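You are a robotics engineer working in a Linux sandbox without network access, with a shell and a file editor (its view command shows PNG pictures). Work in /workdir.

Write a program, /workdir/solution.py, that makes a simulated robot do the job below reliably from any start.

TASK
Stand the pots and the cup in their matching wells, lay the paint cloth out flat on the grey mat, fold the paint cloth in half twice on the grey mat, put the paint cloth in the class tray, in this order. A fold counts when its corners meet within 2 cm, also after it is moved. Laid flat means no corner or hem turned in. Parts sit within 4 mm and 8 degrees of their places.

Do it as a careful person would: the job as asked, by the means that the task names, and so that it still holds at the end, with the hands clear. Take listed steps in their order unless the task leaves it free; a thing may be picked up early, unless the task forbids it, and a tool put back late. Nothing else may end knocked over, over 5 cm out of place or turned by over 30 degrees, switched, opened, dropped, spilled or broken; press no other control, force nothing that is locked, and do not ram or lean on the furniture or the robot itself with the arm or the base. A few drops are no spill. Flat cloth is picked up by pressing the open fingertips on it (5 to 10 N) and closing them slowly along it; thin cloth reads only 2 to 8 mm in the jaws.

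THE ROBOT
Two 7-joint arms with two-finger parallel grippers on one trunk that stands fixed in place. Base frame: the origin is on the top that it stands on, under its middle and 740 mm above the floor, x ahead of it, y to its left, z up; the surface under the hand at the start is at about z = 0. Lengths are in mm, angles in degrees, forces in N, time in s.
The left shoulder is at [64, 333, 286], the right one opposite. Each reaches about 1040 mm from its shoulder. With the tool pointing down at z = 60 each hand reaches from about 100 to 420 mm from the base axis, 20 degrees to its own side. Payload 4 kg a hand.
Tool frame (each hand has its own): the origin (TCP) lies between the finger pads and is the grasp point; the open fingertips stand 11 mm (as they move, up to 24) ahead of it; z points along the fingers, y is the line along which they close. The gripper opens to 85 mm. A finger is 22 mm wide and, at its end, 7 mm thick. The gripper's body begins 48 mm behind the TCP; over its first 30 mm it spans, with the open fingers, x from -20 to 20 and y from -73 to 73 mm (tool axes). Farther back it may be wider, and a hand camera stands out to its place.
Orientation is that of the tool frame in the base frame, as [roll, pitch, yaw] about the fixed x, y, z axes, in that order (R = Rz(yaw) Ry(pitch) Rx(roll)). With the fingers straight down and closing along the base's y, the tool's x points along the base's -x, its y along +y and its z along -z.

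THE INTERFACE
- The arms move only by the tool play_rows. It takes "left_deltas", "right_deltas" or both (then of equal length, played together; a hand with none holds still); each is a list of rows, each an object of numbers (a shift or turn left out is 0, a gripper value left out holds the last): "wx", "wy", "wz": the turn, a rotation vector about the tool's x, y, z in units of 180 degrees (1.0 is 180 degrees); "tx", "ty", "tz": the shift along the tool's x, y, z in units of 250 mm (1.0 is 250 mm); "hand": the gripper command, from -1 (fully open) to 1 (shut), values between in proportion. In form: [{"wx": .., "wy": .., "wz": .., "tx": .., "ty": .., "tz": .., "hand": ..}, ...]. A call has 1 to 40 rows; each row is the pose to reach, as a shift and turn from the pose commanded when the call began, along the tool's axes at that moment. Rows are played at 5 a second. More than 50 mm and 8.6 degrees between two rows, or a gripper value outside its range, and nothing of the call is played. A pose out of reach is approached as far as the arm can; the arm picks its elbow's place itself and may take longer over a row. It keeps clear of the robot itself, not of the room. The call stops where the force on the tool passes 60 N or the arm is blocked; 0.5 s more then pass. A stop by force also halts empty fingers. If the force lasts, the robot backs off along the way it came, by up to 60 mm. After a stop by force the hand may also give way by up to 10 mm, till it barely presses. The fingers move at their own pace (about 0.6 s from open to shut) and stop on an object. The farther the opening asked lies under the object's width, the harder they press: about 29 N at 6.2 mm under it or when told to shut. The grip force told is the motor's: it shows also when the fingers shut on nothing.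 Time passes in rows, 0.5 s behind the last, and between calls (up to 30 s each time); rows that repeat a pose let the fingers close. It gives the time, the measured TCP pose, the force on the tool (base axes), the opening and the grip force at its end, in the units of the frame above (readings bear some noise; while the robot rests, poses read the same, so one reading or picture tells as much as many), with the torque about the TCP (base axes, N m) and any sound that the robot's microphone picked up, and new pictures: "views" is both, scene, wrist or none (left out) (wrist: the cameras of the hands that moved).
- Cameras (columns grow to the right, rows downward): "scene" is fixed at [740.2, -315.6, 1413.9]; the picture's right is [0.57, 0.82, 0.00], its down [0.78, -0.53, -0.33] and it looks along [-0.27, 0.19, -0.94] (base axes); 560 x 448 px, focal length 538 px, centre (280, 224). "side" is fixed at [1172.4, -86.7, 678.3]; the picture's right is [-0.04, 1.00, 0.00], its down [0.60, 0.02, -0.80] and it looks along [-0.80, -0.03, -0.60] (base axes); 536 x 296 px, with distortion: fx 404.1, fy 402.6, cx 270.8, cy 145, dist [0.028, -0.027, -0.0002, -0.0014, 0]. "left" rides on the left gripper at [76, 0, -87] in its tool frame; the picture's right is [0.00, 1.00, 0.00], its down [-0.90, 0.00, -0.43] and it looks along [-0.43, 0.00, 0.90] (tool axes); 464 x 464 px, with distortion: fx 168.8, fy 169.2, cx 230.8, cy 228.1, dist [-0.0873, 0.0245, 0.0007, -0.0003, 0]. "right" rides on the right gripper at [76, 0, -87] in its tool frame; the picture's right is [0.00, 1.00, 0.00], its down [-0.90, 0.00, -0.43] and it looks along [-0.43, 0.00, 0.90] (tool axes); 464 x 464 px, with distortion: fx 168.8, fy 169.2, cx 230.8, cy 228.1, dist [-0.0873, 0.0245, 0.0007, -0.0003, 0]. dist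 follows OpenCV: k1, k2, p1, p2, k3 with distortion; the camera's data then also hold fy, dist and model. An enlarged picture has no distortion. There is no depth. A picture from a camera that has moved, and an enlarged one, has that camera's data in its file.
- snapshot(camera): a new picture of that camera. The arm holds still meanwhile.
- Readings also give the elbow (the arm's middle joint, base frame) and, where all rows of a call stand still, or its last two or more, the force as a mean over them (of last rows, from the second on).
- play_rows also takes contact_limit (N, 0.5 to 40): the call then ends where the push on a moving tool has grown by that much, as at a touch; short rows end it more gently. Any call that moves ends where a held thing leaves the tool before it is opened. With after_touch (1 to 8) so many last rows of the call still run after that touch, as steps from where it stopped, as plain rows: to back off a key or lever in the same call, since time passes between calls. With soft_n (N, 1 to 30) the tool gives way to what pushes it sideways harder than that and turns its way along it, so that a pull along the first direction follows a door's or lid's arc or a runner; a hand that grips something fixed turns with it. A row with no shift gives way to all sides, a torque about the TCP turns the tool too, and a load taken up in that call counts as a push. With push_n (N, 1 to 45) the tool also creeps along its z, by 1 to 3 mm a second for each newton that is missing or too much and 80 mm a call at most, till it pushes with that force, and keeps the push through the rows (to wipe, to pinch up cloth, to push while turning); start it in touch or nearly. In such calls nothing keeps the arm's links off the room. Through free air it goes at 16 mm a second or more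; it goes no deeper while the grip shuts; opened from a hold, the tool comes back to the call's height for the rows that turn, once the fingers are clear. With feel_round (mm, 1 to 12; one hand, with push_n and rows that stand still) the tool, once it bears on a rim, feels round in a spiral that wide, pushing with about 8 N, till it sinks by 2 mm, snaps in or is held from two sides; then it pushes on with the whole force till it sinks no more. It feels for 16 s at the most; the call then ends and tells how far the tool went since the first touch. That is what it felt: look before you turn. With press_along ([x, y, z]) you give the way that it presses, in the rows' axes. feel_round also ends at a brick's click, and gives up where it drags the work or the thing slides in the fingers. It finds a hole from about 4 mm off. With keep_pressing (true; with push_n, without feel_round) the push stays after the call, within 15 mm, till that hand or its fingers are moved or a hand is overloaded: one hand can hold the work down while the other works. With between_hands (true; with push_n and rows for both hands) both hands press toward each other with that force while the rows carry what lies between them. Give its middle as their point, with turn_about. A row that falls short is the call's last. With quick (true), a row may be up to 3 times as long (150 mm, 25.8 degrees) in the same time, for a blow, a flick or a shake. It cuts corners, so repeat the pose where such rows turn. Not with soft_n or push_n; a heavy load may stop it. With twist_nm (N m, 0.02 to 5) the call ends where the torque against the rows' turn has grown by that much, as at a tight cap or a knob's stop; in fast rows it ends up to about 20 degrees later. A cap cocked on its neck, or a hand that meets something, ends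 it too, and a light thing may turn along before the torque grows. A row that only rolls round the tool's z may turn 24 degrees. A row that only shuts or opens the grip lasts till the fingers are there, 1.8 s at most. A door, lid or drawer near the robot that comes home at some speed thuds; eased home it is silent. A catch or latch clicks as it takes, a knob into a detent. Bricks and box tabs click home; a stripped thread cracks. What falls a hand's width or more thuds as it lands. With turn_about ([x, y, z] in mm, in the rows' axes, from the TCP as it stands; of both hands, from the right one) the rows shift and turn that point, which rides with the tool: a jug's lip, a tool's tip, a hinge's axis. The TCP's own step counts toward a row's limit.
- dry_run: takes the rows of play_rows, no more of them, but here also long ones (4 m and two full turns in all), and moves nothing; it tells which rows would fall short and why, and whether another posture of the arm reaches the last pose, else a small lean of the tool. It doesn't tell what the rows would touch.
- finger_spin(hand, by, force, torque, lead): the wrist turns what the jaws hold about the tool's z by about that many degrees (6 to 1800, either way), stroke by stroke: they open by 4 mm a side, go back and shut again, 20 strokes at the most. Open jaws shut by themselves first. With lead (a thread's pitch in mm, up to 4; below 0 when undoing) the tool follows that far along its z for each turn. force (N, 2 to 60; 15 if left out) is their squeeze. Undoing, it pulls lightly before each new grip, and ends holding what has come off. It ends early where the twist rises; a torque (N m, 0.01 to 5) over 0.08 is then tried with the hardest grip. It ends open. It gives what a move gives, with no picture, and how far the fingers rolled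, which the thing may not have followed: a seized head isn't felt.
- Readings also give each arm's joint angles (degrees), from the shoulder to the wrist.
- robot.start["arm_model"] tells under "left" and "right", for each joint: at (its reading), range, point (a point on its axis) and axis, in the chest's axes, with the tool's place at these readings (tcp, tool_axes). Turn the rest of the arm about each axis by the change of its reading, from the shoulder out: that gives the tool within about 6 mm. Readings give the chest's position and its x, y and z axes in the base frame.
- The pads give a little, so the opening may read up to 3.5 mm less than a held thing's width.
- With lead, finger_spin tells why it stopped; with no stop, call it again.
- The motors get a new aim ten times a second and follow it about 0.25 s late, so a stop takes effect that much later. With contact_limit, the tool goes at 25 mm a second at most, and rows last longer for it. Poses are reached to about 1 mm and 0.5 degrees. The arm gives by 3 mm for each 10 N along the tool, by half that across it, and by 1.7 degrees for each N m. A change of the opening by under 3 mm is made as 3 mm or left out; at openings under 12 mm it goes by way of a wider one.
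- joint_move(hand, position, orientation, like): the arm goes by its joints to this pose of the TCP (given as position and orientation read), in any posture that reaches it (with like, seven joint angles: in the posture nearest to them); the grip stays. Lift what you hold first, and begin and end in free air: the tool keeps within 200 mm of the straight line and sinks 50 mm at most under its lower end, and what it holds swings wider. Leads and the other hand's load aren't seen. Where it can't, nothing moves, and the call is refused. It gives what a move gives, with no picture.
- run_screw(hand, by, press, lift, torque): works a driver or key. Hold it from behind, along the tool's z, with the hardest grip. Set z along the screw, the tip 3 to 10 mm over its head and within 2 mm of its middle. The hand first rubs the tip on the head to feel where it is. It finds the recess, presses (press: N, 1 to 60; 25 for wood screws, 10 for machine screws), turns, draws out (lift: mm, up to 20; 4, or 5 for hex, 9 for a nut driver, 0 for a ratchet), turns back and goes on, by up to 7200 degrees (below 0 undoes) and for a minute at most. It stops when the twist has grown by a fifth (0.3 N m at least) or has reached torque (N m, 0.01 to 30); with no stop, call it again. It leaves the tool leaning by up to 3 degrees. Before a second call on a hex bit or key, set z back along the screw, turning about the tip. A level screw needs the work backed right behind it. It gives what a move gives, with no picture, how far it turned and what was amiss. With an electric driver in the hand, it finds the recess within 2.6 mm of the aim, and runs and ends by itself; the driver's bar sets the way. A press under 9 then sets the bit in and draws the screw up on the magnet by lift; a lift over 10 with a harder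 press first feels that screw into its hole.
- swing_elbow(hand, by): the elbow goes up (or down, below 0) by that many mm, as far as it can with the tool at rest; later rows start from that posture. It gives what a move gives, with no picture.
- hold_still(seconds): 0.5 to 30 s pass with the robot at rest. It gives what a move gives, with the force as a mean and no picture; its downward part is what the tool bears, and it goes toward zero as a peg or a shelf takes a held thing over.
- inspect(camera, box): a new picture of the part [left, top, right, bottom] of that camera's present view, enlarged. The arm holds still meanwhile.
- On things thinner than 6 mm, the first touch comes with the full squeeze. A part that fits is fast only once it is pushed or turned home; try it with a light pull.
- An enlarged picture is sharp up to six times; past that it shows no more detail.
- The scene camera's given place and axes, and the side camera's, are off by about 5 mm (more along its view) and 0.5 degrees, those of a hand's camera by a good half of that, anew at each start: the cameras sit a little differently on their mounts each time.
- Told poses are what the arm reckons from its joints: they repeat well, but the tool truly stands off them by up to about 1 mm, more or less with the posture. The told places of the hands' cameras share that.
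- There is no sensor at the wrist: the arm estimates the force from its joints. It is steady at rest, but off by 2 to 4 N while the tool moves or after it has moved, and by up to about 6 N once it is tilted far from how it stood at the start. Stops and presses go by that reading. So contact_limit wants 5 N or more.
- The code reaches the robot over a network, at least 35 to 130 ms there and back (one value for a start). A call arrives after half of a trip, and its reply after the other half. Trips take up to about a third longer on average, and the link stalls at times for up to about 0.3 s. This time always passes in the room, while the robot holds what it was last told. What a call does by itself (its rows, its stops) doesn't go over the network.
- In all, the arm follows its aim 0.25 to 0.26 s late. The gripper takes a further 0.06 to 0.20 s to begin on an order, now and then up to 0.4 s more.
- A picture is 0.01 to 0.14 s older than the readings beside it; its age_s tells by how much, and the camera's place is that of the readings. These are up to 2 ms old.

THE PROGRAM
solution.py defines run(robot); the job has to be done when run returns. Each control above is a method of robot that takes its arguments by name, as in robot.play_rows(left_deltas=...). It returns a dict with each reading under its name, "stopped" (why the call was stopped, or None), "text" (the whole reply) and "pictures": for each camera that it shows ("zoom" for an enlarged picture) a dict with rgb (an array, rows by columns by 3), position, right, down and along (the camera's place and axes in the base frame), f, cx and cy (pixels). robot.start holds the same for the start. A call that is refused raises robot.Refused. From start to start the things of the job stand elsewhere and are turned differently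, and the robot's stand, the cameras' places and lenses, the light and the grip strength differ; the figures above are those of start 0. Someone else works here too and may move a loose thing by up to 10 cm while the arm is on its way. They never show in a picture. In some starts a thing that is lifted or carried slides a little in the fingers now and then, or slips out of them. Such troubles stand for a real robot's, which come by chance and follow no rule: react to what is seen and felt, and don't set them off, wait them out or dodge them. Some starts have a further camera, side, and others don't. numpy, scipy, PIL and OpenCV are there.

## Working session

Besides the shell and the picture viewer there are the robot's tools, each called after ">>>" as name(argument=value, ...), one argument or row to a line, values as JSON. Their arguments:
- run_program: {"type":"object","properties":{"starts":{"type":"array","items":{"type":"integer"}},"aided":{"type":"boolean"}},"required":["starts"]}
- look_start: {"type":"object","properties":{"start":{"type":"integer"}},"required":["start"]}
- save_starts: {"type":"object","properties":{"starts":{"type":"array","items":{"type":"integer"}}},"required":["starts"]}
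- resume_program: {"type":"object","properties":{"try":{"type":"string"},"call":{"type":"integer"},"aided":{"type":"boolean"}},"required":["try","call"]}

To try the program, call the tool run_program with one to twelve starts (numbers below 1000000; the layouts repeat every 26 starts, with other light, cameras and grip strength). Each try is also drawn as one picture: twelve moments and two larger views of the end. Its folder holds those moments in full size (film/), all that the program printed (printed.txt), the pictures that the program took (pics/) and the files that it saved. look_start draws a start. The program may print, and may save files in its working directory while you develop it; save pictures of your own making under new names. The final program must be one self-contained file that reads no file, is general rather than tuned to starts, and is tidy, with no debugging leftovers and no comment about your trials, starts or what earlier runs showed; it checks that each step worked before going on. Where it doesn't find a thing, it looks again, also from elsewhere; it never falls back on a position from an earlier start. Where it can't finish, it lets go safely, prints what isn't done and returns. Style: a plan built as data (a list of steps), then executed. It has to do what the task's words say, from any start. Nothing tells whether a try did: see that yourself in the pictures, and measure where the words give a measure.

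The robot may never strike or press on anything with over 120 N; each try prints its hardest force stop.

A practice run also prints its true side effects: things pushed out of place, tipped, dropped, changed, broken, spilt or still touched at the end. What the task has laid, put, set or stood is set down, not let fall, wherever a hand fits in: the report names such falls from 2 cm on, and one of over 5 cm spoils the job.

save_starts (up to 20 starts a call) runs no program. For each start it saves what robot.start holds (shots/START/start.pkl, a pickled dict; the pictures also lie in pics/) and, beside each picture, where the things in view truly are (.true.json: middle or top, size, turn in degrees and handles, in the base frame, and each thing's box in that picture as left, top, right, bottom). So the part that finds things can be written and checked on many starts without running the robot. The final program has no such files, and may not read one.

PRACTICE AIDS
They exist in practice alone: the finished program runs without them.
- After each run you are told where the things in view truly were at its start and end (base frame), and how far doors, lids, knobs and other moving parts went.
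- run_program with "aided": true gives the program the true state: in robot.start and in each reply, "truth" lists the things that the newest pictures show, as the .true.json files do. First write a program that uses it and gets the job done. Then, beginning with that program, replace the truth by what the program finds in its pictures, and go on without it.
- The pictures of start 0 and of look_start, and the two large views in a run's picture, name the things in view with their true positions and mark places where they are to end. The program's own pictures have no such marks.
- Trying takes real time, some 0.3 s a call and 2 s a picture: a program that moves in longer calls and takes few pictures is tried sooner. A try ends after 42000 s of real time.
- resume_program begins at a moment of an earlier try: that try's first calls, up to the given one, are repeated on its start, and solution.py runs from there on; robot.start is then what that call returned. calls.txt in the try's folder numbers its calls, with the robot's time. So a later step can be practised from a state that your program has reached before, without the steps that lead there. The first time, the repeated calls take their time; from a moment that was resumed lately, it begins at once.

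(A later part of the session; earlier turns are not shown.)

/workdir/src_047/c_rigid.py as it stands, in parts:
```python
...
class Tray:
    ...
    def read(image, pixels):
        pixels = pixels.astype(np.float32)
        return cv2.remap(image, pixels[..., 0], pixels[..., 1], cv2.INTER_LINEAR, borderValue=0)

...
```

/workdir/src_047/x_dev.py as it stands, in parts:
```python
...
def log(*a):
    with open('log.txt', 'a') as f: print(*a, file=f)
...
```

>>> run_program(
  starts=[208,211,212,214,217,219,220,222,224,227,229,230],
  aided=true,
)

```text
start 208: the program ran to its end; ended at 837 s after 345 calls; force stops 0; side effects: none; picture: runs/048_start208/film.png
truly, at the start (base frame, mm): white class paint pot middle [245.0, -245.0, 22.0], turned -40.0 degrees; yellow class paint pot middle [120.0, -74.0, 22.0], turned -73.0 degrees; red class paint pot middle [442.0, -197.0, 22.0], turned -99.0 degrees; blue class paint pot middle [374.0, -181.0, 22.0], turned -54.0 degrees; black class paint pot middle [283.0, -163.0, 22.0], turned -77.0 degrees; green rinsing cup middle [539.0, -170.0, 30.0], turned -109.0 degrees; paint cloth middle [259.0, -411.0, 21.0], its own corners [[284.0, -421.0, 1.0], [195.0, -478.0, 1.0], [350.0, -474.0, 1.0], [284.0, -260.0, 2.0]], 28% lying open; grey mat top [410.0, 120.0, 0.0], turned -90.0 degrees; class tray top [522.0, -362.0, 6.0], turned -90.0 degrees; class tray middle [495.0, -362.0, 10.0], turned -90.0 degrees
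truly, at the end (base frame, mm): white class paint pot middle [403.0, -263.0, 28.0], turned -11.0 degrees; yellow class paint pot middle [403.0, -301.0, 28.0], turned -74.0 degrees; red class paint pot middle [404.0, -339.0, 28.0], turned -99.0 degrees; blue class paint pot middle [404.0, -377.0, 28.0], turned -54.0 degrees; black class paint pot middle [404.0, -414.0, 28.0], turned -78.0 degrees; green rinsing cup middle [406.0, -456.0, 36.0], turned -110.0 degrees; paint cloth middle [517.0, -362.0, 10.0], its own corners [[448.0, -268.0, 9.0], [459.0, -263.0, 10.0], [451.0, -275.0, 10.0], [453.0, -272.0, 7.0]], 27% lying open; grey mat top [410.0, 120.0, 0.0], turned -90.0 degrees; class tray top [522.0, -362.0, 6.0], turned -90.0 degrees; teal t-shirt middle [275.0, 513.0, 31.0], its own corners (two of the hem, then the upper outer ends) [[197.0, 506.0, 1.0], [269.0, 516.0, 1.0], [325.0, 412.0, 1.0], [221.0, 588.0, 1.0]], the middle of its top edge [359.0, 489.0, 5.0], 20% lying open; folded teal t-shirt middle [531.0, 505.0, 31.0], turned -89.0 degrees; class tray middle [495.0, -362.0, 10.0], turned -90.0 degrees; folded teal t-shirt middle [530.0, 497.0, 10.0], turned -91.0 degrees

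start 211: the program ran to its end; ended at 983 s after 385 calls; force stops 0; side effects: none; picture: runs/048_start211/film.png
truly, at the start (base frame, mm): white class paint pot middle [342.0, -130.0, 22.0], turned -105.0 degrees; yellow class paint pot middle [73.0, -154.0, 22.0], turned -101.0 degrees; red class paint pot middle [458.0, -115.0, 22.0], turned -161.0 degrees; blue class paint pot middle [124.0, -137.0, 22.0], turned 76.0 degrees; black class paint pot middle [286.0, -152.0, 22.0], turned -176.0 degrees; green rinsing cup middle [217.0, -177.0, 30.0], turned 157.0 degrees; paint cloth middle [261.0, -328.0, 20.0], its own corners [[278.0, -332.0, 2.0], [193.0, -413.0, 1.0], [354.0, -360.0, 1.0], [282.0, -171.0, 1.0]], 29% lying open; grey mat top [410.0, 170.0, 0.0], turned -90.0 degrees; class tray top [522.0, -312.0, 6.0], turned -90.0 degrees; class tray middle [495.0, -312.0, 10.0], turned -90.0 degrees
truly, at the end (base frame, mm): white class paint pot middle [405.0, -213.0, 28.0], turned -106.0 degrees; yellow class paint pot middle [404.0, -250.0, 28.0], turned -82.0 degrees; red class paint pot middle [404.0, -289.0, 28.0], turned -162.0 degrees; blue class paint pot middle [405.0, -326.0, 28.0], turned 116.0 degrees; black class paint pot middle [404.0, -365.0, 28.0], turned -157.0 degrees; green rinsing cup middle [406.0, -407.0, 36.0], turned 177.0 degrees; paint cloth middle [423.0, 97.0, 15.0], its own corners [[432.0, 161.0, 1.0], [329.0, 112.0, 13.0], [394.0, 133.0, 1.0], [574.0, 84.0, 1.0]], 34% lying open; grey mat top [410.0, 170.0, 0.0], turned -90.0 degrees; class tray top [523.0, -312.0, 6.0], turned -90.0 degrees; teal t-shirt middle [275.0, 563.0, 31.0], its own corners (two of the hem, then the upper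 outer ends) [[197.0, 556.0, 1.0], [269.0, 566.0, 1.0], [325.0, 462.0, 1.0], [221.0, 638.0, 1.0]], the middle of its top edge [359.0, 539.0, 5.0], 20% lying open; folded teal t-shirt middle [531.0, 555.0, 31.0], turned -89.0 degrees; folded teal t-shirt middle [530.0, 547.0, 10.0], turned -91.0 degrees; class tray middle [496.0, -312.0, 10.0], turned -90.0 degrees
Stopped: time. Not done: lay the cloth flat on the mat; fold the cloth once; fold the cloth a second time; put the cloth in the tray; see that the pots and the cup still stand in their wells

start 212: the program ran to its end; ended at 973 s after 383 calls; force stops 0; side effects: none; picture: runs/048_start212/film.png
truly, at the start (base frame, mm): white class paint pot middle [376.0, -131.0, 22.0], turned -82.0 degrees; yellow class paint pot middle [237.0, -220.0, 22.0], turned 125.0 degrees; red class paint pot middle [435.0, -122.0, 22.0], turned -90.0 degrees; blue class paint pot middle [293.0, -147.0, 22.0], turned 117.0 degrees; black class paint pot middle [120.0, -176.0, 22.0], turned 152.0 degrees; green rinsing cup middle [548.0, -127.0, 30.0], turned 91.0 degrees; paint cloth middle [226.0, -357.0, 24.0], its own corners [[249.0, -349.0, 1.0], [150.0, -424.0, 1.0], [295.0, -419.0, 1.0], [258.0, -212.0, 25.0]], 28% lying open; grey mat top [410.0, 170.0, 0.0], turned -90.0 degrees; class tray top [522.0, -312.0, 6.0], turned -90.0 degrees; class tray middle [495.0, -312.0, 10.0], turned -90.0 degrees
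truly, at the end (base frame, mm): white class paint pot middle [403.0, -211.0, 28.0], turned -82.0 degrees; yellow class paint pot middle [403.0, -250.0, 28.0], turned 145.0 degrees; red class paint pot middle [403.0, -289.0, 28.0], turned -50.0 degrees; blue class paint pot middle [403.0, -326.0, 28.0], turned 117.0 degrees; black class paint pot middle [403.0, -364.0, 28.0], turned 152.0 degrees; green rinsing cup middle [405.0, -406.0, 36.0], turned 91.0 degrees; paint cloth middle [435.0, 144.0, 15.0], its own corners [[397.0, 81.0, 1.0], [542.0, 148.0, 1.0], [471.0, 118.0, 1.0], [292.0, 106.0, 1.0]], 27% lying open; grey mat top [410.0, 170.0, 0.0], turned -90.0 degrees; class tray top [522.0, -312.0, 6.0], turned -90.0 degrees; teal t-shirt middle [274.0, 563.0, 31.0], its own corners (two of the hem, then the upper outer ends) [[197.0, 556.0, 1.0], [269.0, 566.0, 1.0], [325.0, 462.0, 1.0], [220.0, 638.0, 1.0]], the middle of its top edge [359.0, 539.0, 5.0], 20% lying open; folded teal t-shirt middle [531.0, 555.0, 31.0], turned -89.0 degrees; folded teal t-shirt middle [530.0, 547.0, 10.0], turned -91.0 degrees; class tray middle [495.0, -312.0, 10.0], turned -90.0 degrees
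Stopped: time. Not done: lay the cloth flat on the mat; fold the cloth once; fold the cloth a second time; put the cloth in the tray; see that the pots and the cup still stand in their wells

start 214: the program ran to its end; ended at 942 s after 395 calls; force stops 0; side effects: none; picture: runs/048_start214/film.png
truly, at the start (base frame, mm): white class paint pot middle [359.0, -126.0, 22.0], turned -14.0 degrees; yellow class paint pot middle [107.0, -9.0, 22.0], turned -56.0 degrees; red class paint pot middle [241.0, -206.0, 22.0], turned 88.0 degrees; blue class paint pot middle [247.0, -117.0, 22.0], turned 140.0 degrees; black class paint pot middle [129.0, -177.0, 22.0], turned 137.0 degrees; green rinsing cup middle [471.0, -122.0, 30.0], turned -119.0 degrees; paint cloth middle [263.0, -335.0, 21.0], its own corners [[281.0, -352.0, 5.0], [188.0, -428.0, 3.0], [346.0, -392.0, 1.0], [293.0, -184.0, 2.0]], 30% lying open; grey mat top [410.0, 170.0, 0.0], turned -90.0 degrees; class tray top [522.0, -312.0, 6.0], turned -90.0 degrees; class tray middle [495.0, -312.0, 10.0], turned -90.0 degrees
truly, at the end (base frame, mm): white class paint pot middle [405.0, -209.0, 28.0], turned -15.0 degrees; yellow class paint pot middle [404.0, -247.0, 28.0], turned -137.0 degrees; red class paint pot middle [404.0, -286.0, 28.0], turned 117.0 degrees; blue class paint pot middle [404.0, -323.0, 28.0], turned 138.0 degrees; black class paint pot middle [403.0, -363.0, 28.0], turned 136.0 degrees; green rinsing cup middle [405.0, -404.0, 36.0], turned -119.0 degrees; paint cloth middle [461.0, 106.0, 15.0], its own corners [[605.0, 129.0, 2.0], [413.0, 123.0, 1.0], [315.0, 139.0, 1.0], [536.0, 57.0, 3.0]], 25% lying open; grey mat top [410.0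, 170.0, 0.0], turned -90.0 degrees; class tray top [523.0, -310.0, 6.0], turned -90.0 degrees; teal t-shirt middle [274.0, 563.0, 31.0], its own corners (two of the hem, then the upper outer ends) [[197.0, 556.0, 1.0], [269.0, 566.0, 1.0], [325.0, 462.0, 1.0], [220.0, 638.0, 1.0]], the middle of its top edge [359.0, 539.0, 5.0], 20% lying open; folded teal t-shirt middle [531.0, 555.0, 31.0], turned -89.0 degrees; folded teal t-shirt middle [530.0, 547.0, 10.0], turned -91.0 degrees; class tray middle [496.0, -310.0, 10.0], turned -90.0 degrees
Stopped: time. Not done: lay the cloth flat on the mat; fold the cloth once; fold the cloth a second time; put the cloth in the tray; see that the pots and the cup still stand in their wells

start 217: the program ran to its end; ended at 933 s after 392 calls; force stops 0; side effects: none; picture: runs/048_start217/film.png
truly, at the start (base frame, mm): white class paint pot middle [310.0, -127.0, 22.0], turned -57.0 degrees; yellow class paint pot middle [156.0, -267.0, 22.0], turned -111.0 degrees; red class paint pot middle [145.0, 9.0, 22.0], turned -158.0 degrees; blue class paint pot middle [82.0, -86.0, 22.0], turned -102.0 degrees; black class paint pot middle [247.0, -118.0, 22.0], turned -139.0 degrees; green rinsing cup middle [426.0, -130.0, 30.0], turned -177.0 degrees; paint cloth middle [253.0, -362.0, 23.0], its own corners [[279.0, -360.0, 1.0], [191.0, -430.0, 1.0], [328.0, -426.0, 13.0], [289.0, -217.0, 1.0]], 27% lying open; grey mat top [410.0, 170.0, 0.0], turned -90.0 degrees; class tray top [522.0, -312.0, 6.0], turned -90.0 degrees; class tray middle [495.0, -312.0, 10.0], turned -90.0 degrees
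truly, at the end (base frame, mm): white class paint pot middle [399.0, -210.0, 28.0], turned -59.0 degrees; yellow class paint pot middle [399.0, -247.0, 28.0], turned -83.0 degrees; red class paint pot middle [399.0, -285.0, 28.0], turned -129.0 degrees; blue class paint pot middle [398.0, -323.0, 28.0], turned -83.0 degrees; black class paint pot middle [398.0, -361.0, 28.0], turned -89.0 degrees; green rinsing cup middle [401.0, -404.0, 36.0], turned -176.0 degrees; paint cloth middle [366.0, 138.0, 12.0], its own corners [[360.0, 206.0, 1.0], [418.0, 195.0, 1.0], [413.0, 193.0, 3.0], [379.0, 201.0, 2.0]], 18% lying open; grey mat top [410.0, 170.0, 0.0], turned -90.0 degrees; class tray top [518.0, -310.0, 6.0], turned -90.0 degrees; teal t-shirt middle [274.0, 563.0, 31.0], its own corners (two of the hem, then the upper outer ends) [[197.0, 556.0, 1.0], [269.0, 566.0, 1.0], [325.0, 462.0, 1.0], [220.0, 638.0, 1.0]], the middle of its top edge [359.0, 539.0, 5.0], 20% lying open; folded teal t-shirt middle [531.0, 555.0, 31.0], turned -89.0 degrees; folded teal t-shirt middle [530.0, 547.0, 10.0], turned -91.0 degrees; class tray middle [491.0, -310.0, 10.0], turned -90.0 degrees
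Stopped: time. Not done: put the cloth in the tray; see that the pots and the cup still stand in their wells

start 219: the program ran to its end; ended at 994 s after 400 calls; force stops 0; side effects: none; picture: runs/048_start219/film.png
truly, at the start (base frame, mm): white class paint pot middle [115.0, -137.0, 22.0], turned -19.0 degrees; yellow class paint pot middle [14.0, -86.0, 22.0], turned -24.0 degrees; red class paint pot middle [420.0, -83.0, 22.0], turned 83.0 degrees; blue class paint pot middle [90.0, 0.0, 22.0], turned -8.0 degrees; black class paint pot middle [180.0, -76.0, 22.0], turned -1.0 degrees; green rinsing cup middle [533.0, -60.0, 30.0], turned -131.0 degrees; paint cloth middle [219.0, -315.0, 21.0], its own corners [[231.0, -313.0, 1.0], [136.0, -396.0, 5.0], [316.0, -341.0, 1.0], [229.0, -156.0, 1.0]], 27% lying open; grey mat top [360.0, 220.0, 0.0], turned -90.0 degrees; class tray top [472.0, -262.0, 6.0], turned -90.0 degrees; class tray middle [445.0, -262.0, 10.0], turned -90.0 degrees
truly, at the end (base frame, mm): white class paint pot middle [355.0, -162.0, 28.0], turned -19.0 degrees; yellow class paint pot middle [355.0, -201.0, 28.0], turned 13.0 degrees; red class paint pot middle [355.0, -239.0, 28.0], turned 82.0 degrees; blue class paint pot middle [355.0, -278.0, 28.0], turned 81.0 degrees; black class paint pot middle [356.0, -314.0, 28.0], turned 0.0 degrees; green rinsing cup middle [358.0, -356.0, 36.0], turned -141.0 degrees; paint cloth middle [401.0, 154.0, 16.0], its own corners [[455.0, 137.0, 1.0], [432.0, 212.0, 17.0], [255.0, 169.0, 1.0], [513.0, 134.0, 25.0]], 24% lying open; grey mat top [360.0, 220.0, 0.0], turned -90.0 degrees; class tray top [474.0, -262.0, 6.0], turned -90.0 degrees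; folded teal t-shirt middle [481.0, 605.0, 31.0], turned -89.0 degrees; folded teal t-shirt middle [480.0, 597.0, 10.0], turned -91.0 degrees; teal t-shirt middle [225.0, 613.0, 31.0], its own corners (two of the hem, then the upper outer ends) [[147.0, 606.0, 1.0], [219.0, 616.0, 1.0], [275.0, 512.0, 1.0], [171.0, 688.0, 1.0]], the middle of its top edge [309.0, 589.0, 5.0], 20% lying open; class tray middle [447.0, -262.0, 10.0], turned -90.0 degrees
Stopped: time. Not done: lay the cloth flat on the mat; fold the cloth once; fold the cloth a second time; put the cloth in the tray; see that the pots and the cup still stand in their wells

start 220: the program ran to its end; ended at 1128 s after 478 calls; force stops 0; side effects: none; picture: runs/048_start220/film.png
truly, at the start (base frame, mm): white class paint pot middle [406.0, -148.0, 22.0], turned -89.0 degrees; yellow class paint pot middle [183.0, -264.0, 22.0], turned -12.0 degrees; red class paint pot middle [466.0, -110.0, 22.0], turned -59.0 degrees; blue class paint pot middle [95.0, -57.0, 22.0], turned -180.0 degrees; black class paint pot middle [175.0, -114.0, 22.0], turned 29.0 degrees; green rinsing cup middle [630.0, -115.0, 30.0], turned 100.0 degrees; paint cloth middle [250.0, -387.0, 23.0], its own corners [[271.0, -391.0, 1.0], [174.0, -449.0, 1.0], [324.0, -468.0, 1.0], [300.0, -241.0, 1.0]], 27% lying open; grey mat top [410.0, 170.0, 0.0], turned -90.0 degrees; class tray top [522.0, -312.0, 6.0], turned -90.0 degrees; class tray middle [495.0, -312.0, 10.0], turned -90.0 degrees
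truly, at the end (base frame, mm): white class paint pot middle [405.0, -212.0, 28.0], turned -89.0 degrees; yellow class paint pot middle [406.0, -250.0, 28.0], turned -27.0 degrees; red class paint pot middle [406.0, -288.0, 28.0], turned -60.0 degrees; blue class paint pot middle [405.0, -325.0, 28.0], turned 151.0 degrees; black class paint pot middle [406.0, -364.0, 28.0], turned 29.0 degrees; green rinsing cup middle [408.0, -406.0, 36.0], turned 173.0 degrees; paint cloth middle [452.0, 115.0, 3.0], its own corners [[578.0, -35.0, 1.0], [342.0, 8.0, 18.0], [325.0, 263.0, 8.0], [554.0, 235.0, 1.0]], 78% lying open; grey mat top [410.0, 170.0, 0.0], turned -90.0 degrees; class tray top [524.0, -311.0, 6.0], turned -90.0 degrees; teal t-shirt middle [274.0, 563.0, 31.0], its own corners (two of the hem, then the upper outer ends) [[197.0, 556.0, 1.0], [269.0, 566.0, 1.0], [326.0, 462.0, 1.0], [220.0, 638.0, 1.0]], the middle of its top edge [359.0, 539.0, 5.0], 20% lying open; folded teal t-shirt middle [531.0, 555.0, 31.0], turned -89.0 degrees; folded teal t-shirt middle [530.0, 547.0, 10.0], turned -91.0 degrees; class tray middle [497.0, -312.0, 10.0], turned -90.0 degrees
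Stopped: time. Not done: lay the cloth flat on the mat; fold the cloth once; fold the cloth a second time; put the cloth in the tray; see that the pots and the cup still stand in their wells

start 222: the program ran to its end; ended at 934 s after 386 calls; force stops 0; side effects: none; picture: runs/048_start222/film.png
truly, at the start (base frame, mm): white class paint pot middle [248.0, -104.0, 22.0], turned -104.0 degrees; yellow class paint pot middle [99.0, 8.0, 22.0], turned 123.0 degrees; red class paint pot middle [583.0, -64.0, 22.0], turned 140.0 degrees; blue class paint pot middle [56.0, -115.0, 22.0], turned 112.0 degrees; black class paint pot middle [377.0, -100.0, 22.0], turned 39.0 degrees; green rinsing cup middle [450.0, -64.0, 30.0], turned -70.0 degrees; paint cloth middle [210.0, -329.0, 24.0], its own corners [[220.0, -322.0, 1.0], [125.0, -390.0, 4.0], [284.0, -358.0, 1.0], [265.0, -178.0, 1.0]], 28% lying open; grey mat top [360.0, 220.0, 0.0], turned -90.0 degrees; class tray top [472.0, -262.0, 6.0], turned -90.0 degrees; class tray middle [445.0, -262.0, 10.0], turned -90.0 degrees
truly, at the end (base frame, mm): white class paint pot middle [354.0, -163.0, 28.0], turned -103.0 degrees; yellow class paint pot middle [354.0, -202.0, 28.0], turned -156.0 degrees; red class paint pot middle [353.0, -240.0, 28.0], turned 140.0 degrees; blue class paint pot middle [354.0, -278.0, 28.0], turned -175.0 degrees; black class paint pot middle [355.0, -315.0, 28.0], turned 39.0 degrees; green rinsing cup middle [357.0, -357.0, 36.0], turned -69.0 degrees; paint cloth middle [472.0, -260.0, 10.0], its own corners [[416.0, -164.0, 8.0], [412.0, -161.0, 10.0], [411.0, -159.0, 13.0], [414.0, -167.0, 7.0]], 26% lying open; grey mat top [360.0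, 220.0, 0.0], turned -90.0 degrees; class tray top [472.0, -263.0, 6.0], turned -90.0 degrees; folded teal t-shirt middle [481.0, 605.0, 31.0], turned -89.0 degrees; folded teal t-shirt middle [480.0, 597.0, 10.0], turned -91.0 degrees; teal t-shirt middle [225.0, 613.0, 31.0], its own corners (two of the hem, then the upper outer ends) [[147.0, 606.0, 1.0], [219.0, 616.0, 1.0], [275.0, 512.0, 1.0], [171.0, 688.0, 1.0]], the middle of its top edge [309.0, 589.0, 5.0], 20% lying open; class tray middle [445.0, -263.0, 10.0], turned -90.0 degrees

start 224: the program ran to its end; ended at 851 s after 295 calls; force stops 0; side effects: none; picture: runs/048_start224/film.png
truly, at the start (base frame, mm): white class paint pot middle [411.0, -136.0, 22.0], turned 92.0 degrees; yellow class paint pot middle [209.0, -231.0, 22.0], turned 155.0 degrees; red class paint pot middle [81.0, -80.0, 22.0], turned 148.0 degrees; blue class paint pot middle [297.0, -132.0, 22.0], turned 32.0 degrees; black class paint pot middle [603.0, -140.0, 22.0], turned -31.0 degrees; green rinsing cup middle [528.0, -149.0, 30.0], turned -87.0 degrees; paint cloth middle [262.0, -318.0, 20.0], its own corners [[287.0, -332.0, 1.0], [188.0, -387.0, 1.0], [363.0, -381.0, 1.0], [280.0, -160.0, 1.0]], 30% lying open; grey mat top [410.0, 170.0, 0.0], turned -90.0 degrees; class tray top [522.0, -312.0, 6.0], turned -90.0 degrees; class tray middle [495.0, -312.0, 10.0], turned -90.0 degrees
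truly, at the end (base frame, mm): white class paint pot middle [403.0, -208.0, 28.0], turned 91.0 degrees; yellow class paint pot middle [403.0, -246.0, 28.0], turned -156.0 degrees; red class paint pot middle [401.0, -282.0, 28.0], turned 126.0 degrees; blue class paint pot middle [401.0, -322.0, 28.0], turned 31.0 degrees; black class paint pot middle [401.0, -359.0, 28.0], turned -27.0 degrees; green rinsing cup middle [402.0, -402.0, 36.0], turned -89.0 degrees; paint cloth middle [332.0, 134.0, 18.0], its own corners [[369.0, 188.0, 1.0], [310.0, 236.0, 3.0], [344.0, 221.0, 1.0], [357.0, 179.0, 1.0]], 15% lying open; grey mat top [410.0, 170.0, 0.0], turned -90.0 degrees; class tray top [520.0, -309.0, 6.0], turned -91.0 degrees; teal t-shirt middle [275.0, 563.0, 31.0], its own corners (two of the hem, then the upper outer ends) [[197.0, 556.0, 1.0], [269.0, 566.0, 1.0], [325.0, 462.0, 1.0], [221.0, 638.0, 1.0]], the middle of its top edge [359.0, 539.0, 5.0], 20% lying open; folded teal t-shirt middle [531.0, 555.0, 31.0], turned -89.0 degrees; folded teal t-shirt middle [530.0, 547.0, 10.0], turned -91.0 degrees; class tray middle [493.0, -309.0, 10.0], turned -91.0 degrees
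Stopped: time. Not done: lay the cloth flat on the mat; fold the cloth once; fold the cloth a second time; put the cloth in the tray; see that the pots and the cup still stand in their wells

start 227: the program ran to its end; ended at 883 s after 364 calls; force stops 0; side effects: none; picture: runs/048_start227/film.png
truly, at the start (base frame, mm): white class paint pot middle [280.0, -138.0, 22.0], turned 28.0 degrees; yellow class paint pot middle [57.0, -222.0, 22.0], turned -150.0 degrees; red class paint pot middle [207.0, -137.0, 22.0], turned 24.0 degrees; blue class paint pot middle [171.0, -209.0, 22.0], turned 180.0 degrees; black class paint pot middle [118.0, -144.0, 22.0], turned -113.0 degrees; green rinsing cup middle [423.0, -142.0, 30.0], turned -164.0 degrees; paint cloth middle [195.0, -394.0, 22.0], its own corners [[220.0, -406.0, 1.0], [117.0, -490.0, -2.0], [285.0, -447.0, 1.0], [233.0, -244.0, 1.0]], 27% lying open; grey mat top [360.0, 170.0, 0.0], turned -90.0 degrees; class tray top [472.0, -312.0, 6.0], turned -90.0 degrees; class tray middle [445.0, -312.0, 10.0], turned -90.0 degrees
truly, at the end (base frame, mm): white class paint pot middle [349.0, -211.0, 28.0], turned 28.0 degrees; yellow class paint pot middle [349.0, -249.0, 28.0], turned -134.0 degrees; red class paint pot middle [349.0, -287.0, 28.0], turned 44.0 degrees; blue class paint pot middle [349.0, -325.0, 28.0], turned -171.0 degrees; black class paint pot middle [349.0, -363.0, 28.0], turned -114.0 degrees; green rinsing cup middle [353.0, -404.0, 36.0], turned -165.0 degrees; paint cloth middle [309.0, 118.0, 17.0], its own corners [[385.0, 80.0, 1.0], [268.0, 173.0, 1.0], [286.0, 129.0, 46.0], [398.0, 147.0, 1.0]], 19% lying open; grey mat top [360.0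, 170.0, 0.0], turned -90.0 degrees; class tray top [469.0, -311.0, 6.0], turned -90.0 degrees; folded teal t-shirt middle [481.0, 555.0, 31.0], turned -89.0 degrees; folded teal t-shirt middle [480.0, 547.0, 10.0], turned -91.0 degrees; teal t-shirt middle [225.0, 563.0, 31.0], its own corners (two of the hem, then the upper outer ends) [[147.0, 556.0, 1.0], [219.0, 566.0, 1.0], [275.0, 462.0, 1.0], [171.0, 638.0, 1.0]], the middle of its top edge [309.0, 539.0, 5.0], 20% lying open; class tray middle [442.0, -311.0, 10.0], turned -90.0 degrees
Stopped: time. Not done: lay the cloth flat on the mat; fold the cloth once; fold the cloth a second time; put the cloth in the tray; see that the pots and the cup still stand in their wells

start 229: the program ran to its end; ended at 848 s after 348 calls; force stops 0; side effects: none; picture: runs/048_start229/film.png
truly, at the start (base frame, mm): white class paint pot middle [408.0, -102.0, 22.0], turned 156.0 degrees; yellow class paint pot middle [278.0, -139.0, 22.0], turned -175.0 degrees; red class paint pot middle [215.0, -132.0, 22.0], turned -16.0 degrees; blue class paint pot middle [98.0, 71.0, 22.0], turned 92.0 degrees; black class paint pot middle [63.0, -128.0, 22.0], turned -95.0 degrees; green rinsing cup middle [530.0, -71.0, 30.0], turned 68.0 degrees; paint cloth middle [255.0, -342.0, 21.0], its own corners [[277.0, -334.0, 1.0], [199.0, -407.0, 2.0], [338.0, -402.0, 1.0], [274.0, -196.0, 1.0]], 29% lying open; grey mat top [410.0, 220.0, 0.0], turned -90.0 degrees; class tray top [522.0, -262.0, 6.0], turned -90.0 degrees; class tray middle [495.0, -262.0, 10.0], turned -90.0 degrees
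truly, at the end (base frame, mm): white class paint pot middle [405.0, -164.0, 28.0], turned 156.0 degrees; yellow class paint pot middle [405.0, -203.0, 28.0], turned -175.0 degrees; red class paint pot middle [406.0, -240.0, 28.0], turned -35.0 degrees; blue class paint pot middle [405.0, -278.0, 28.0], turned 92.0 degrees; black class paint pot middle [406.0, -317.0, 28.0], turned -64.0 degrees; green rinsing cup middle [409.0, -358.0, 36.0], turned 68.0 degrees; paint cloth middle [640.0, 167.0, -16.0], its own corners [[719.0, 360.0, -82.0], [708.0, -18.0, -101.0], [529.0, -29.0, 1.0], [512.0, 355.0, 1.0]], 70% lying open; grey mat top [410.0, 220.0, 0.0], turned -90.0 degrees; class tray top [524.0, -263.0, 6.0], turned -90.0 degrees; teal t-shirt middle [275.0, 613.0, 31.0], its own corners (two of the hem, then the upper outer ends) [[197.0, 606.0, 1.0], [269.0, 616.0, 1.0], [325.0, 512.0, 1.0], [221.0, 688.0, 1.0]], the middle of its top edge [359.0, 589.0, 5.0], 20% lying open; folded teal t-shirt middle [531.0, 605.0, 31.0], turned -89.0 degrees; folded teal t-shirt middle [530.0, 597.0, 10.0], turned -91.0 degrees; class tray middle [497.0, -263.0, 10.0], turned -90.0 degrees
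Stopped: time. Not done: lay the cloth flat on the mat; fold the cloth once; fold the cloth a second time; put the cloth in the tray; see that the pots and the cup still stand in their wells

start 230: the program ran to its end; ended at 863 s after 369 calls; force stops 0; side effects: none; picture: runs/048_start230/film.png
truly, at the start (base frame, mm): white class paint pot middle [276.0, -277.0, 22.0], turned -157.0 degrees; yellow class paint pot middle [139.0, -286.0, 22.0], turned 29.0 degrees; red class paint pot middle [361.0, -266.0, 22.0], turned -36.0 degrees; blue class paint pot middle [-9.0, -161.0, 22.0], turned -63.0 degrees; black class paint pot middle [589.0, -275.0, 22.0], turned -3.0 degrees; green rinsing cup middle [479.0, -290.0, 30.0], turned -130.0 degrees; paint cloth middle [208.0, -515.0, 21.0], its own corners [[230.0, -519.0, 1.0], [141.0, -590.0, 1.0], [274.0, -580.0, 1.0], [237.0, -365.0, 1.0]], 28% lying open; grey mat top [360.0, 20.0, 0.0], turned -90.0 degrees; class tray top [472.0, -462.0, 6.0], turned -90.0 degrees; class tray middle [445.0, -462.0, 10.0], turned -90.0 degrees
truly, at the end (base frame, mm): white class paint pot middle [353.0, -363.0, 28.0], turned -126.0 degrees; yellow class paint pot middle [353.0, -399.0, 28.0], turned 88.0 degrees; red class paint pot middle [352.0, -438.0, 28.0], turned -36.0 degrees; blue class paint pot middle [353.0, -476.0, 28.0], turned -24.0 degrees; black class paint pot middle [353.0, -514.0, 28.0], turned -4.0 degrees; green rinsing cup middle [356.0, -556.0, 36.0], turned -130.0 degrees; paint cloth middle [371.0, -33.0, 20.0], its own corners [[412.0, 33.0, 1.0], [387.0, -10.0, 50.0], [261.0, 14.0, 1.0], [516.0, -33.0, 1.0]], 22% lying open; grey mat top [360.0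, 20.0, 0.0], turned -90.0 degrees; class tray top [472.0, -462.0, 6.0], turned -90.0 degrees; class tray middle [445.0, -462.0, 10.0], turned -90.0 degrees; folded teal t-shirt middle [481.0, 405.0, 31.0], turned -89.0 degrees; folded teal t-shirt middle [480.0, 397.0, 10.0], turned -91.0 degrees; teal t-shirt middle [225.0, 413.0, 31.0], its own corners (two of the hem, then the upper outer ends) [[147.0, 406.0, 1.0], [219.0, 416.0, 1.0], [275.0, 312.0, 1.0], [171.0, 488.0, 1.0]], the middle of its top edge [309.0, 389.0, 5.0], 20% lying open
Stopped: time. Not done: lay the cloth flat on the mat; fold the cloth once; fold the cloth a second time; put the cloth in the tray; see that the pots and the cup still stand in their wells
```

```bash
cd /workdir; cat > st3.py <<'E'
import sys,re,glob
for f in sorted(glob.glob(f'runs/{sys.argv[1]}_*/log.txt')):
    out=f.split('start')[1][:-8]+':'; L=open(f).read().split('\n'); fold=False
    for i,l in enumerate(L):
        if l.startswith('DONE find the grey'): out+=' pots %d'%float(l.split()[-1])
        if l.startswith('FLAT'): out+='\n    FLAT %d'%float(l.split()[1]); fold=True
        if l.startswith('PINCH') and fold: out+=' p'+'/'.join(re.findall(r"': \(([\d.]+)",l))
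        if l.startswith('FOLDED') and fold:
            ex=[round(float(x)) for x in re.search(r'\[(.*?)\]',l)[1].split()]; t=re.search(r'TRUE \((.*)\)',l); t=t[1].split(', ')[-1] if t else '?'
            out+=' '+str(ex).replace(' ','')+('' if t.isdigit() and int(t)>300 else ' T'+t)
        if l.startswith('EST') and fold: out+=' E'+l.split()[1]
        if l.startswith('MISHAP') and fold: out+=' <'+l[7:50]+'>'
        if l.startswith('SETBACK'): out+=' SETBACK %d'%float(l.split()[-1]); 
        if l.startswith('FOLDED') and '-2' in l.split(']')[0] and min(ex)<-100: fold=False
        if l.startswith('DONE see'): out+=' ALL DONE %d'%float(l.split()[-1]); fold=False
        if l.startswith(('TROUBLE','END','Traceback')): out+=' '+l[:40]
    print(out)
E
python3 st3.py 048
```

```text
208: pots 129
    FLAT 385 p2.4/2.8 [5,2,5,5] p2.4 p4.3 [2,8,3,9] T13 E12.6 p4.8 [1,8,4,5] T8 E9.7 ALL DONE 522
    FLAT 697 p2.8/3.2 [3,5,8,0] p4.1 p5.6 [-1,6,14,7] T15 E16.0 p5.2 [-1,4,9,9] T14 E13.4 ALL DONE 834 END 837.2 7701
211: pots 136
    FLAT 277 p3.2/2.8 [7,2,12,2] p4.4 p5.3 [2,6,6,7] T11 E11.5 p4.8 [0,10,7,3] T9 E8.7 ALL DONE 414
    FLAT 578 p3.2/3.2 [4,4,9,0] p3.2 p6.4 [3,8,3,5] T12 E10.7 p6.4 [3,10,4,5] T11 E11.6 ALL DONE 708 TROUBLE time END 982.5 10032
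212: pots 137
    FLAT 348 p3.2/2.4 [6,2,9,5] p3.6 p6.5 [2,6,4,7] T13 E10.2 p4.8 [2,4,3,5] T10 E10.0 ALL DONE 466 TROUBLE time END 972.7 9987
214: pots 140
    FLAT 348 p3.1/3.1 [8,2,11,1] p2.5 p4.5 [-1,7,6,8] T16 E13.2 p6.7 [3,6,3,8] T7 E11.0 ALL DONE 479 TROUBLE time END 941.9 10083
217: pots 141
    FLAT 460 p2.4/3.2 [5,3,8,2] p4.8 p6.4 [3,7,5,6] T13 E10.0 p6.0 [1,10,8,4] T9 E8.2 ALL DONE 587
    FLAT 805 p2.4/4.0 [5,1,8,3] p4.8 p4.8 [2,7,6,7] T18 E11.4 p4.8 TROUBLE time END 932.8 9968
219: pots 174
    FLAT 305 p3.7/4.1 [2,3,5,2] p5.1 p4.4 [0,6,6,5] T13 E7.8 p6.1 [0,7,5,3] T12 E7.6 ALL DONE 434 TROUBLE time END 994.2 9908
220: pots 351
    FLAT 524 p2.4/2.4 [4,3,9,3] p4.4 p4.8 [1,6,4,6] T13 E10.6 p4.4 [0,2,4,6] T9 E8.2 ALL DONE 643 TROUBLE time END 1128.3 9799
222: pots 140
    FLAT 337 p2.8/3.2 [5,4,8,2] p3.2 p6.4 [2,5,3,8] T12 E12.3 p5.6 [0,6,4,7] T10 E12.8 ALL DONE 459
    FLAT 803 p2.8/4.0 [10,3,7,1] p3.6 p6.0 [3,5,3,10] T15 E16.7 p6.0 [0,7,3,7] T9 E11.4 ALL DONE 930 END 933.6 8808
224: pots 159
    FLAT 295 p3.1/2.3 [3,2,12,3] p4.3 p5.5 [2,6,5,8] T15 E13.9 p5.9 [1,6,4,6] T11 E9.6 ALL DONE 423 TROUBLE time END 851.4 10107
227: pots 144
    FLAT 334 p2.9/2.9 [2,3,8,0] p3.2 p4.3 [1,8,11,4] T16 E12.4 p4.7 [-1,8,12,5] T12 E14.4 ALL DONE 451 TROUBLE time END 883.2 9971
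229: pots 136
    FLAT 269 p3.3/3.5 [10,1,10,1] p4.0 p6.4 [2,5,4,7] T16 E12.6 p5.5 [1,6,5,6] T12 E9.3 ALL DONE 403 TROUBLE time END 848.0 9683
230: pots 137 TROUBLE time END 863.4 9902
```

```bash
cd /workdir && cat > st4.py <<'E'
import sys,re
for s in sys.argv[2:]:
    print('==',s); on=False
    for l in open(f'runs/{sys.argv[1]}_start{s}/log.txt'):
        if l.startswith(('DONE find the grey','AGAIN','SETBACK')): on=True; print(l.strip()[:40])
        if l.startswith('FLAT'): on=False; print(l.strip())
        if not on: continue
        if l.startswith('SIGHT'):
            m=re.match(r"SIGHT (\d+) (\w)\w+ (\S+) (?:\('.*?', ([\d.]+)\)|None) (.*)",l); print(' S',m[1],m[2],int(float(m[3])),m[4],m[5].replace(' ','')[:90])
        if l.startswith('PINCH'): print('      P',' '.join(a[0]+b for a,b in re.findall(r"'(\w+)': \(([\d.]+)",l)),end='')
        if l.startswith('SPAN'): print('  ',l.strip().replace("'",''),end='')
        if l.startswith('MISHAP'): print('  ',l.strip(),end='')
        if l.startswith('PEEK over'): print('  DRAWN',end='')
E
python3 st4.py 048 230
```

```text
== 230
DONE find the grey mat 137.5
 S 1 r 143 0.28 []
      P r6.4 S 2 l 178 0.17 []
   MISHAP the hands found no way to take the cloth S 3 l 200 0.28 [(1,4,-1,0.88,1.0),(2,5,1,0.63,1.0)]
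      P l7.6   SPAN long or diagonal 185 {left: 0.58, right: -0.18}   MISHAP the hands found no way to take the cloth   MISHAP the hands found no way to take the cloth S 4 r 250 0.31 [(3,74,-1,0.85,0.9)]
      P l6.9 S 5 r 287 0.35 [(2,32,-1,0.97,1.0)]
      P r3.9   SPAN long or diagonal 366 {left: 0.4, right: 0.67} S 6 l 321 0.08 []
   MISHAP the hands found no way to take the cloth S 7 l 344 0.35 [(0,2,-1,1.0,1.0),(3,64,1,0.95,0.3)]
      P l4.4   SPAN long or diagonal 421 {left: 0.7, right: 0.52} S 8 r 381 0.52 [(3,5,1,0.99,1.0),(2,5,-1,0.55,1.0)]
 S 9 r 388 0.57 [(3,5,1,0.99,1.0),(0,42,-1,0.83,1.0)]
      P l4.4 S 10 r 423 0.39 [(1,4,1,0.99,1.0),(2,113,-1,0.95,1.0)]
      P r8.7   SPAN long or diagonal 435 {left: 0.54, right: 0.69} S 11 l 463 0.5 [(2,1,-1,0.91,1.0),(3,127,-1,0.8,1.0)]
 S 12 r 471 0.54 [(2,4,-1,0.92,1.0),(3,129,-1,0.81,1.0),(1,17,1,0.65,1.0)]
      P r7.1 S 13 l 504 0.43 [(3,3,1,1.0,1.0),(0,21,-1,0.66,1.0)]
      P l5.3   SPAN long or diagonal 414 {left: 0.36, right: 0.47} S 14 l 534 0.44 [(3,3,1,0.98,1.0),(1,2,-1,0.95,1.0)]
 S 15 r 542 0.46 [(3,5,1,0.99,1.0),(1,1,-1,0.95,1.0)]
      P l2.3 S 16 r 573 0.42 [(1,3,1,0.99,1.0),(2,43,-1,0.97,1.0)]
      P r4.8   SPAN long or diagonal 438 {left: 0.84, right: 0.69} S 17 r 608 0.57 [(1,34,1,0.96,1.0),(2,3,-1,0.82,1.0)]
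 S 18 r 615 0.59 [(1,33,1,0.96,1.0),(2,4,-1,0.81,1.0)]
      P l2.3 r2.3   SPAN short 231 {left: 0.81, right: 0.96} S 19 l 658 0.38 [(3,3,1,1.0,1.0),(3,124,-1,0.95,0.3)]
      P l2.3   SPAN long or diagonal 407 {left: 1.0, right: 0.81} S 20 r 686 0.54 [(2,3,-1,0.94,1.0),(0,3,1,0.91,1.0),(1,32,1,0.85,0.9)]
 S 21 r 694 0.55 [(2,4,-1,0.94,1.0),(0,3,1,0.88,1.0),(1,30,1,0.83,1.0)]
      P l2.3 r10.3   SPAN short 237 {left: 0.94, right: 0.53} S 22 r 737 0.3 [(3,73,-1,0.73,1.0)]
      P r3.9   SPAN long or diagonal 411 {left: 0.79, right: 0.15} S 23 r 771 0.5 [(3,3,-1,0.99,1.0),(1,43,1,0.91,0.0)]
 S 24 r 779 0.51 [(3,3,-1,0.99,1.0)]
      P r3.7 S 25 l 810 0.39 [(2,4,1,0.93,1.0),(1,50,-1,0.78,1.0)]
      P l6.4   SPAN long or diagonal 375 {left: 0.63, right: 0.54} S 26 r 841 0.81 [(0,2,-1,1.0,1.0),(3,15,1,0.94,1.0),(2,27,-1,0.83,0.3),(1,30,1,0.87,0.1)]
```

```bash
cd /workdir && cat > t40.py <<'E'
import sys,glob,cv2,numpy as np
run,s,a,b=sys.argv[1],sys.argv[2],int(sys.argv[3]),int(sys.argv[4]); ims=[]; size=int(sys.argv[5]) if len(sys.argv)>5 else 256
for n in range(a,b+1):
    im=cv2.imread(f'runs/{run}_start{s}/sight{n:02d}.png')
    if im is None: continue
    h=im.shape[0]; c=max(0,(h-340)//2); im=cv2.resize(im[c:h-c,c:h-c],(size,size),interpolation=cv2.INTER_AREA); cv2.putText(im,str(n),(5,20),0,0.7,(255,255,255),2); ims.append(im)
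k=1536//size
while len(ims)%k: ims.append(ims[0]*0)
cv2.imwrite('v/a.png',np.vstack([np.hstack(ims[i:i+k]) for i in range(0,len(ims),k)]))
E
python3 t40.py 048 230 1 24
```

```text
(no output)
```

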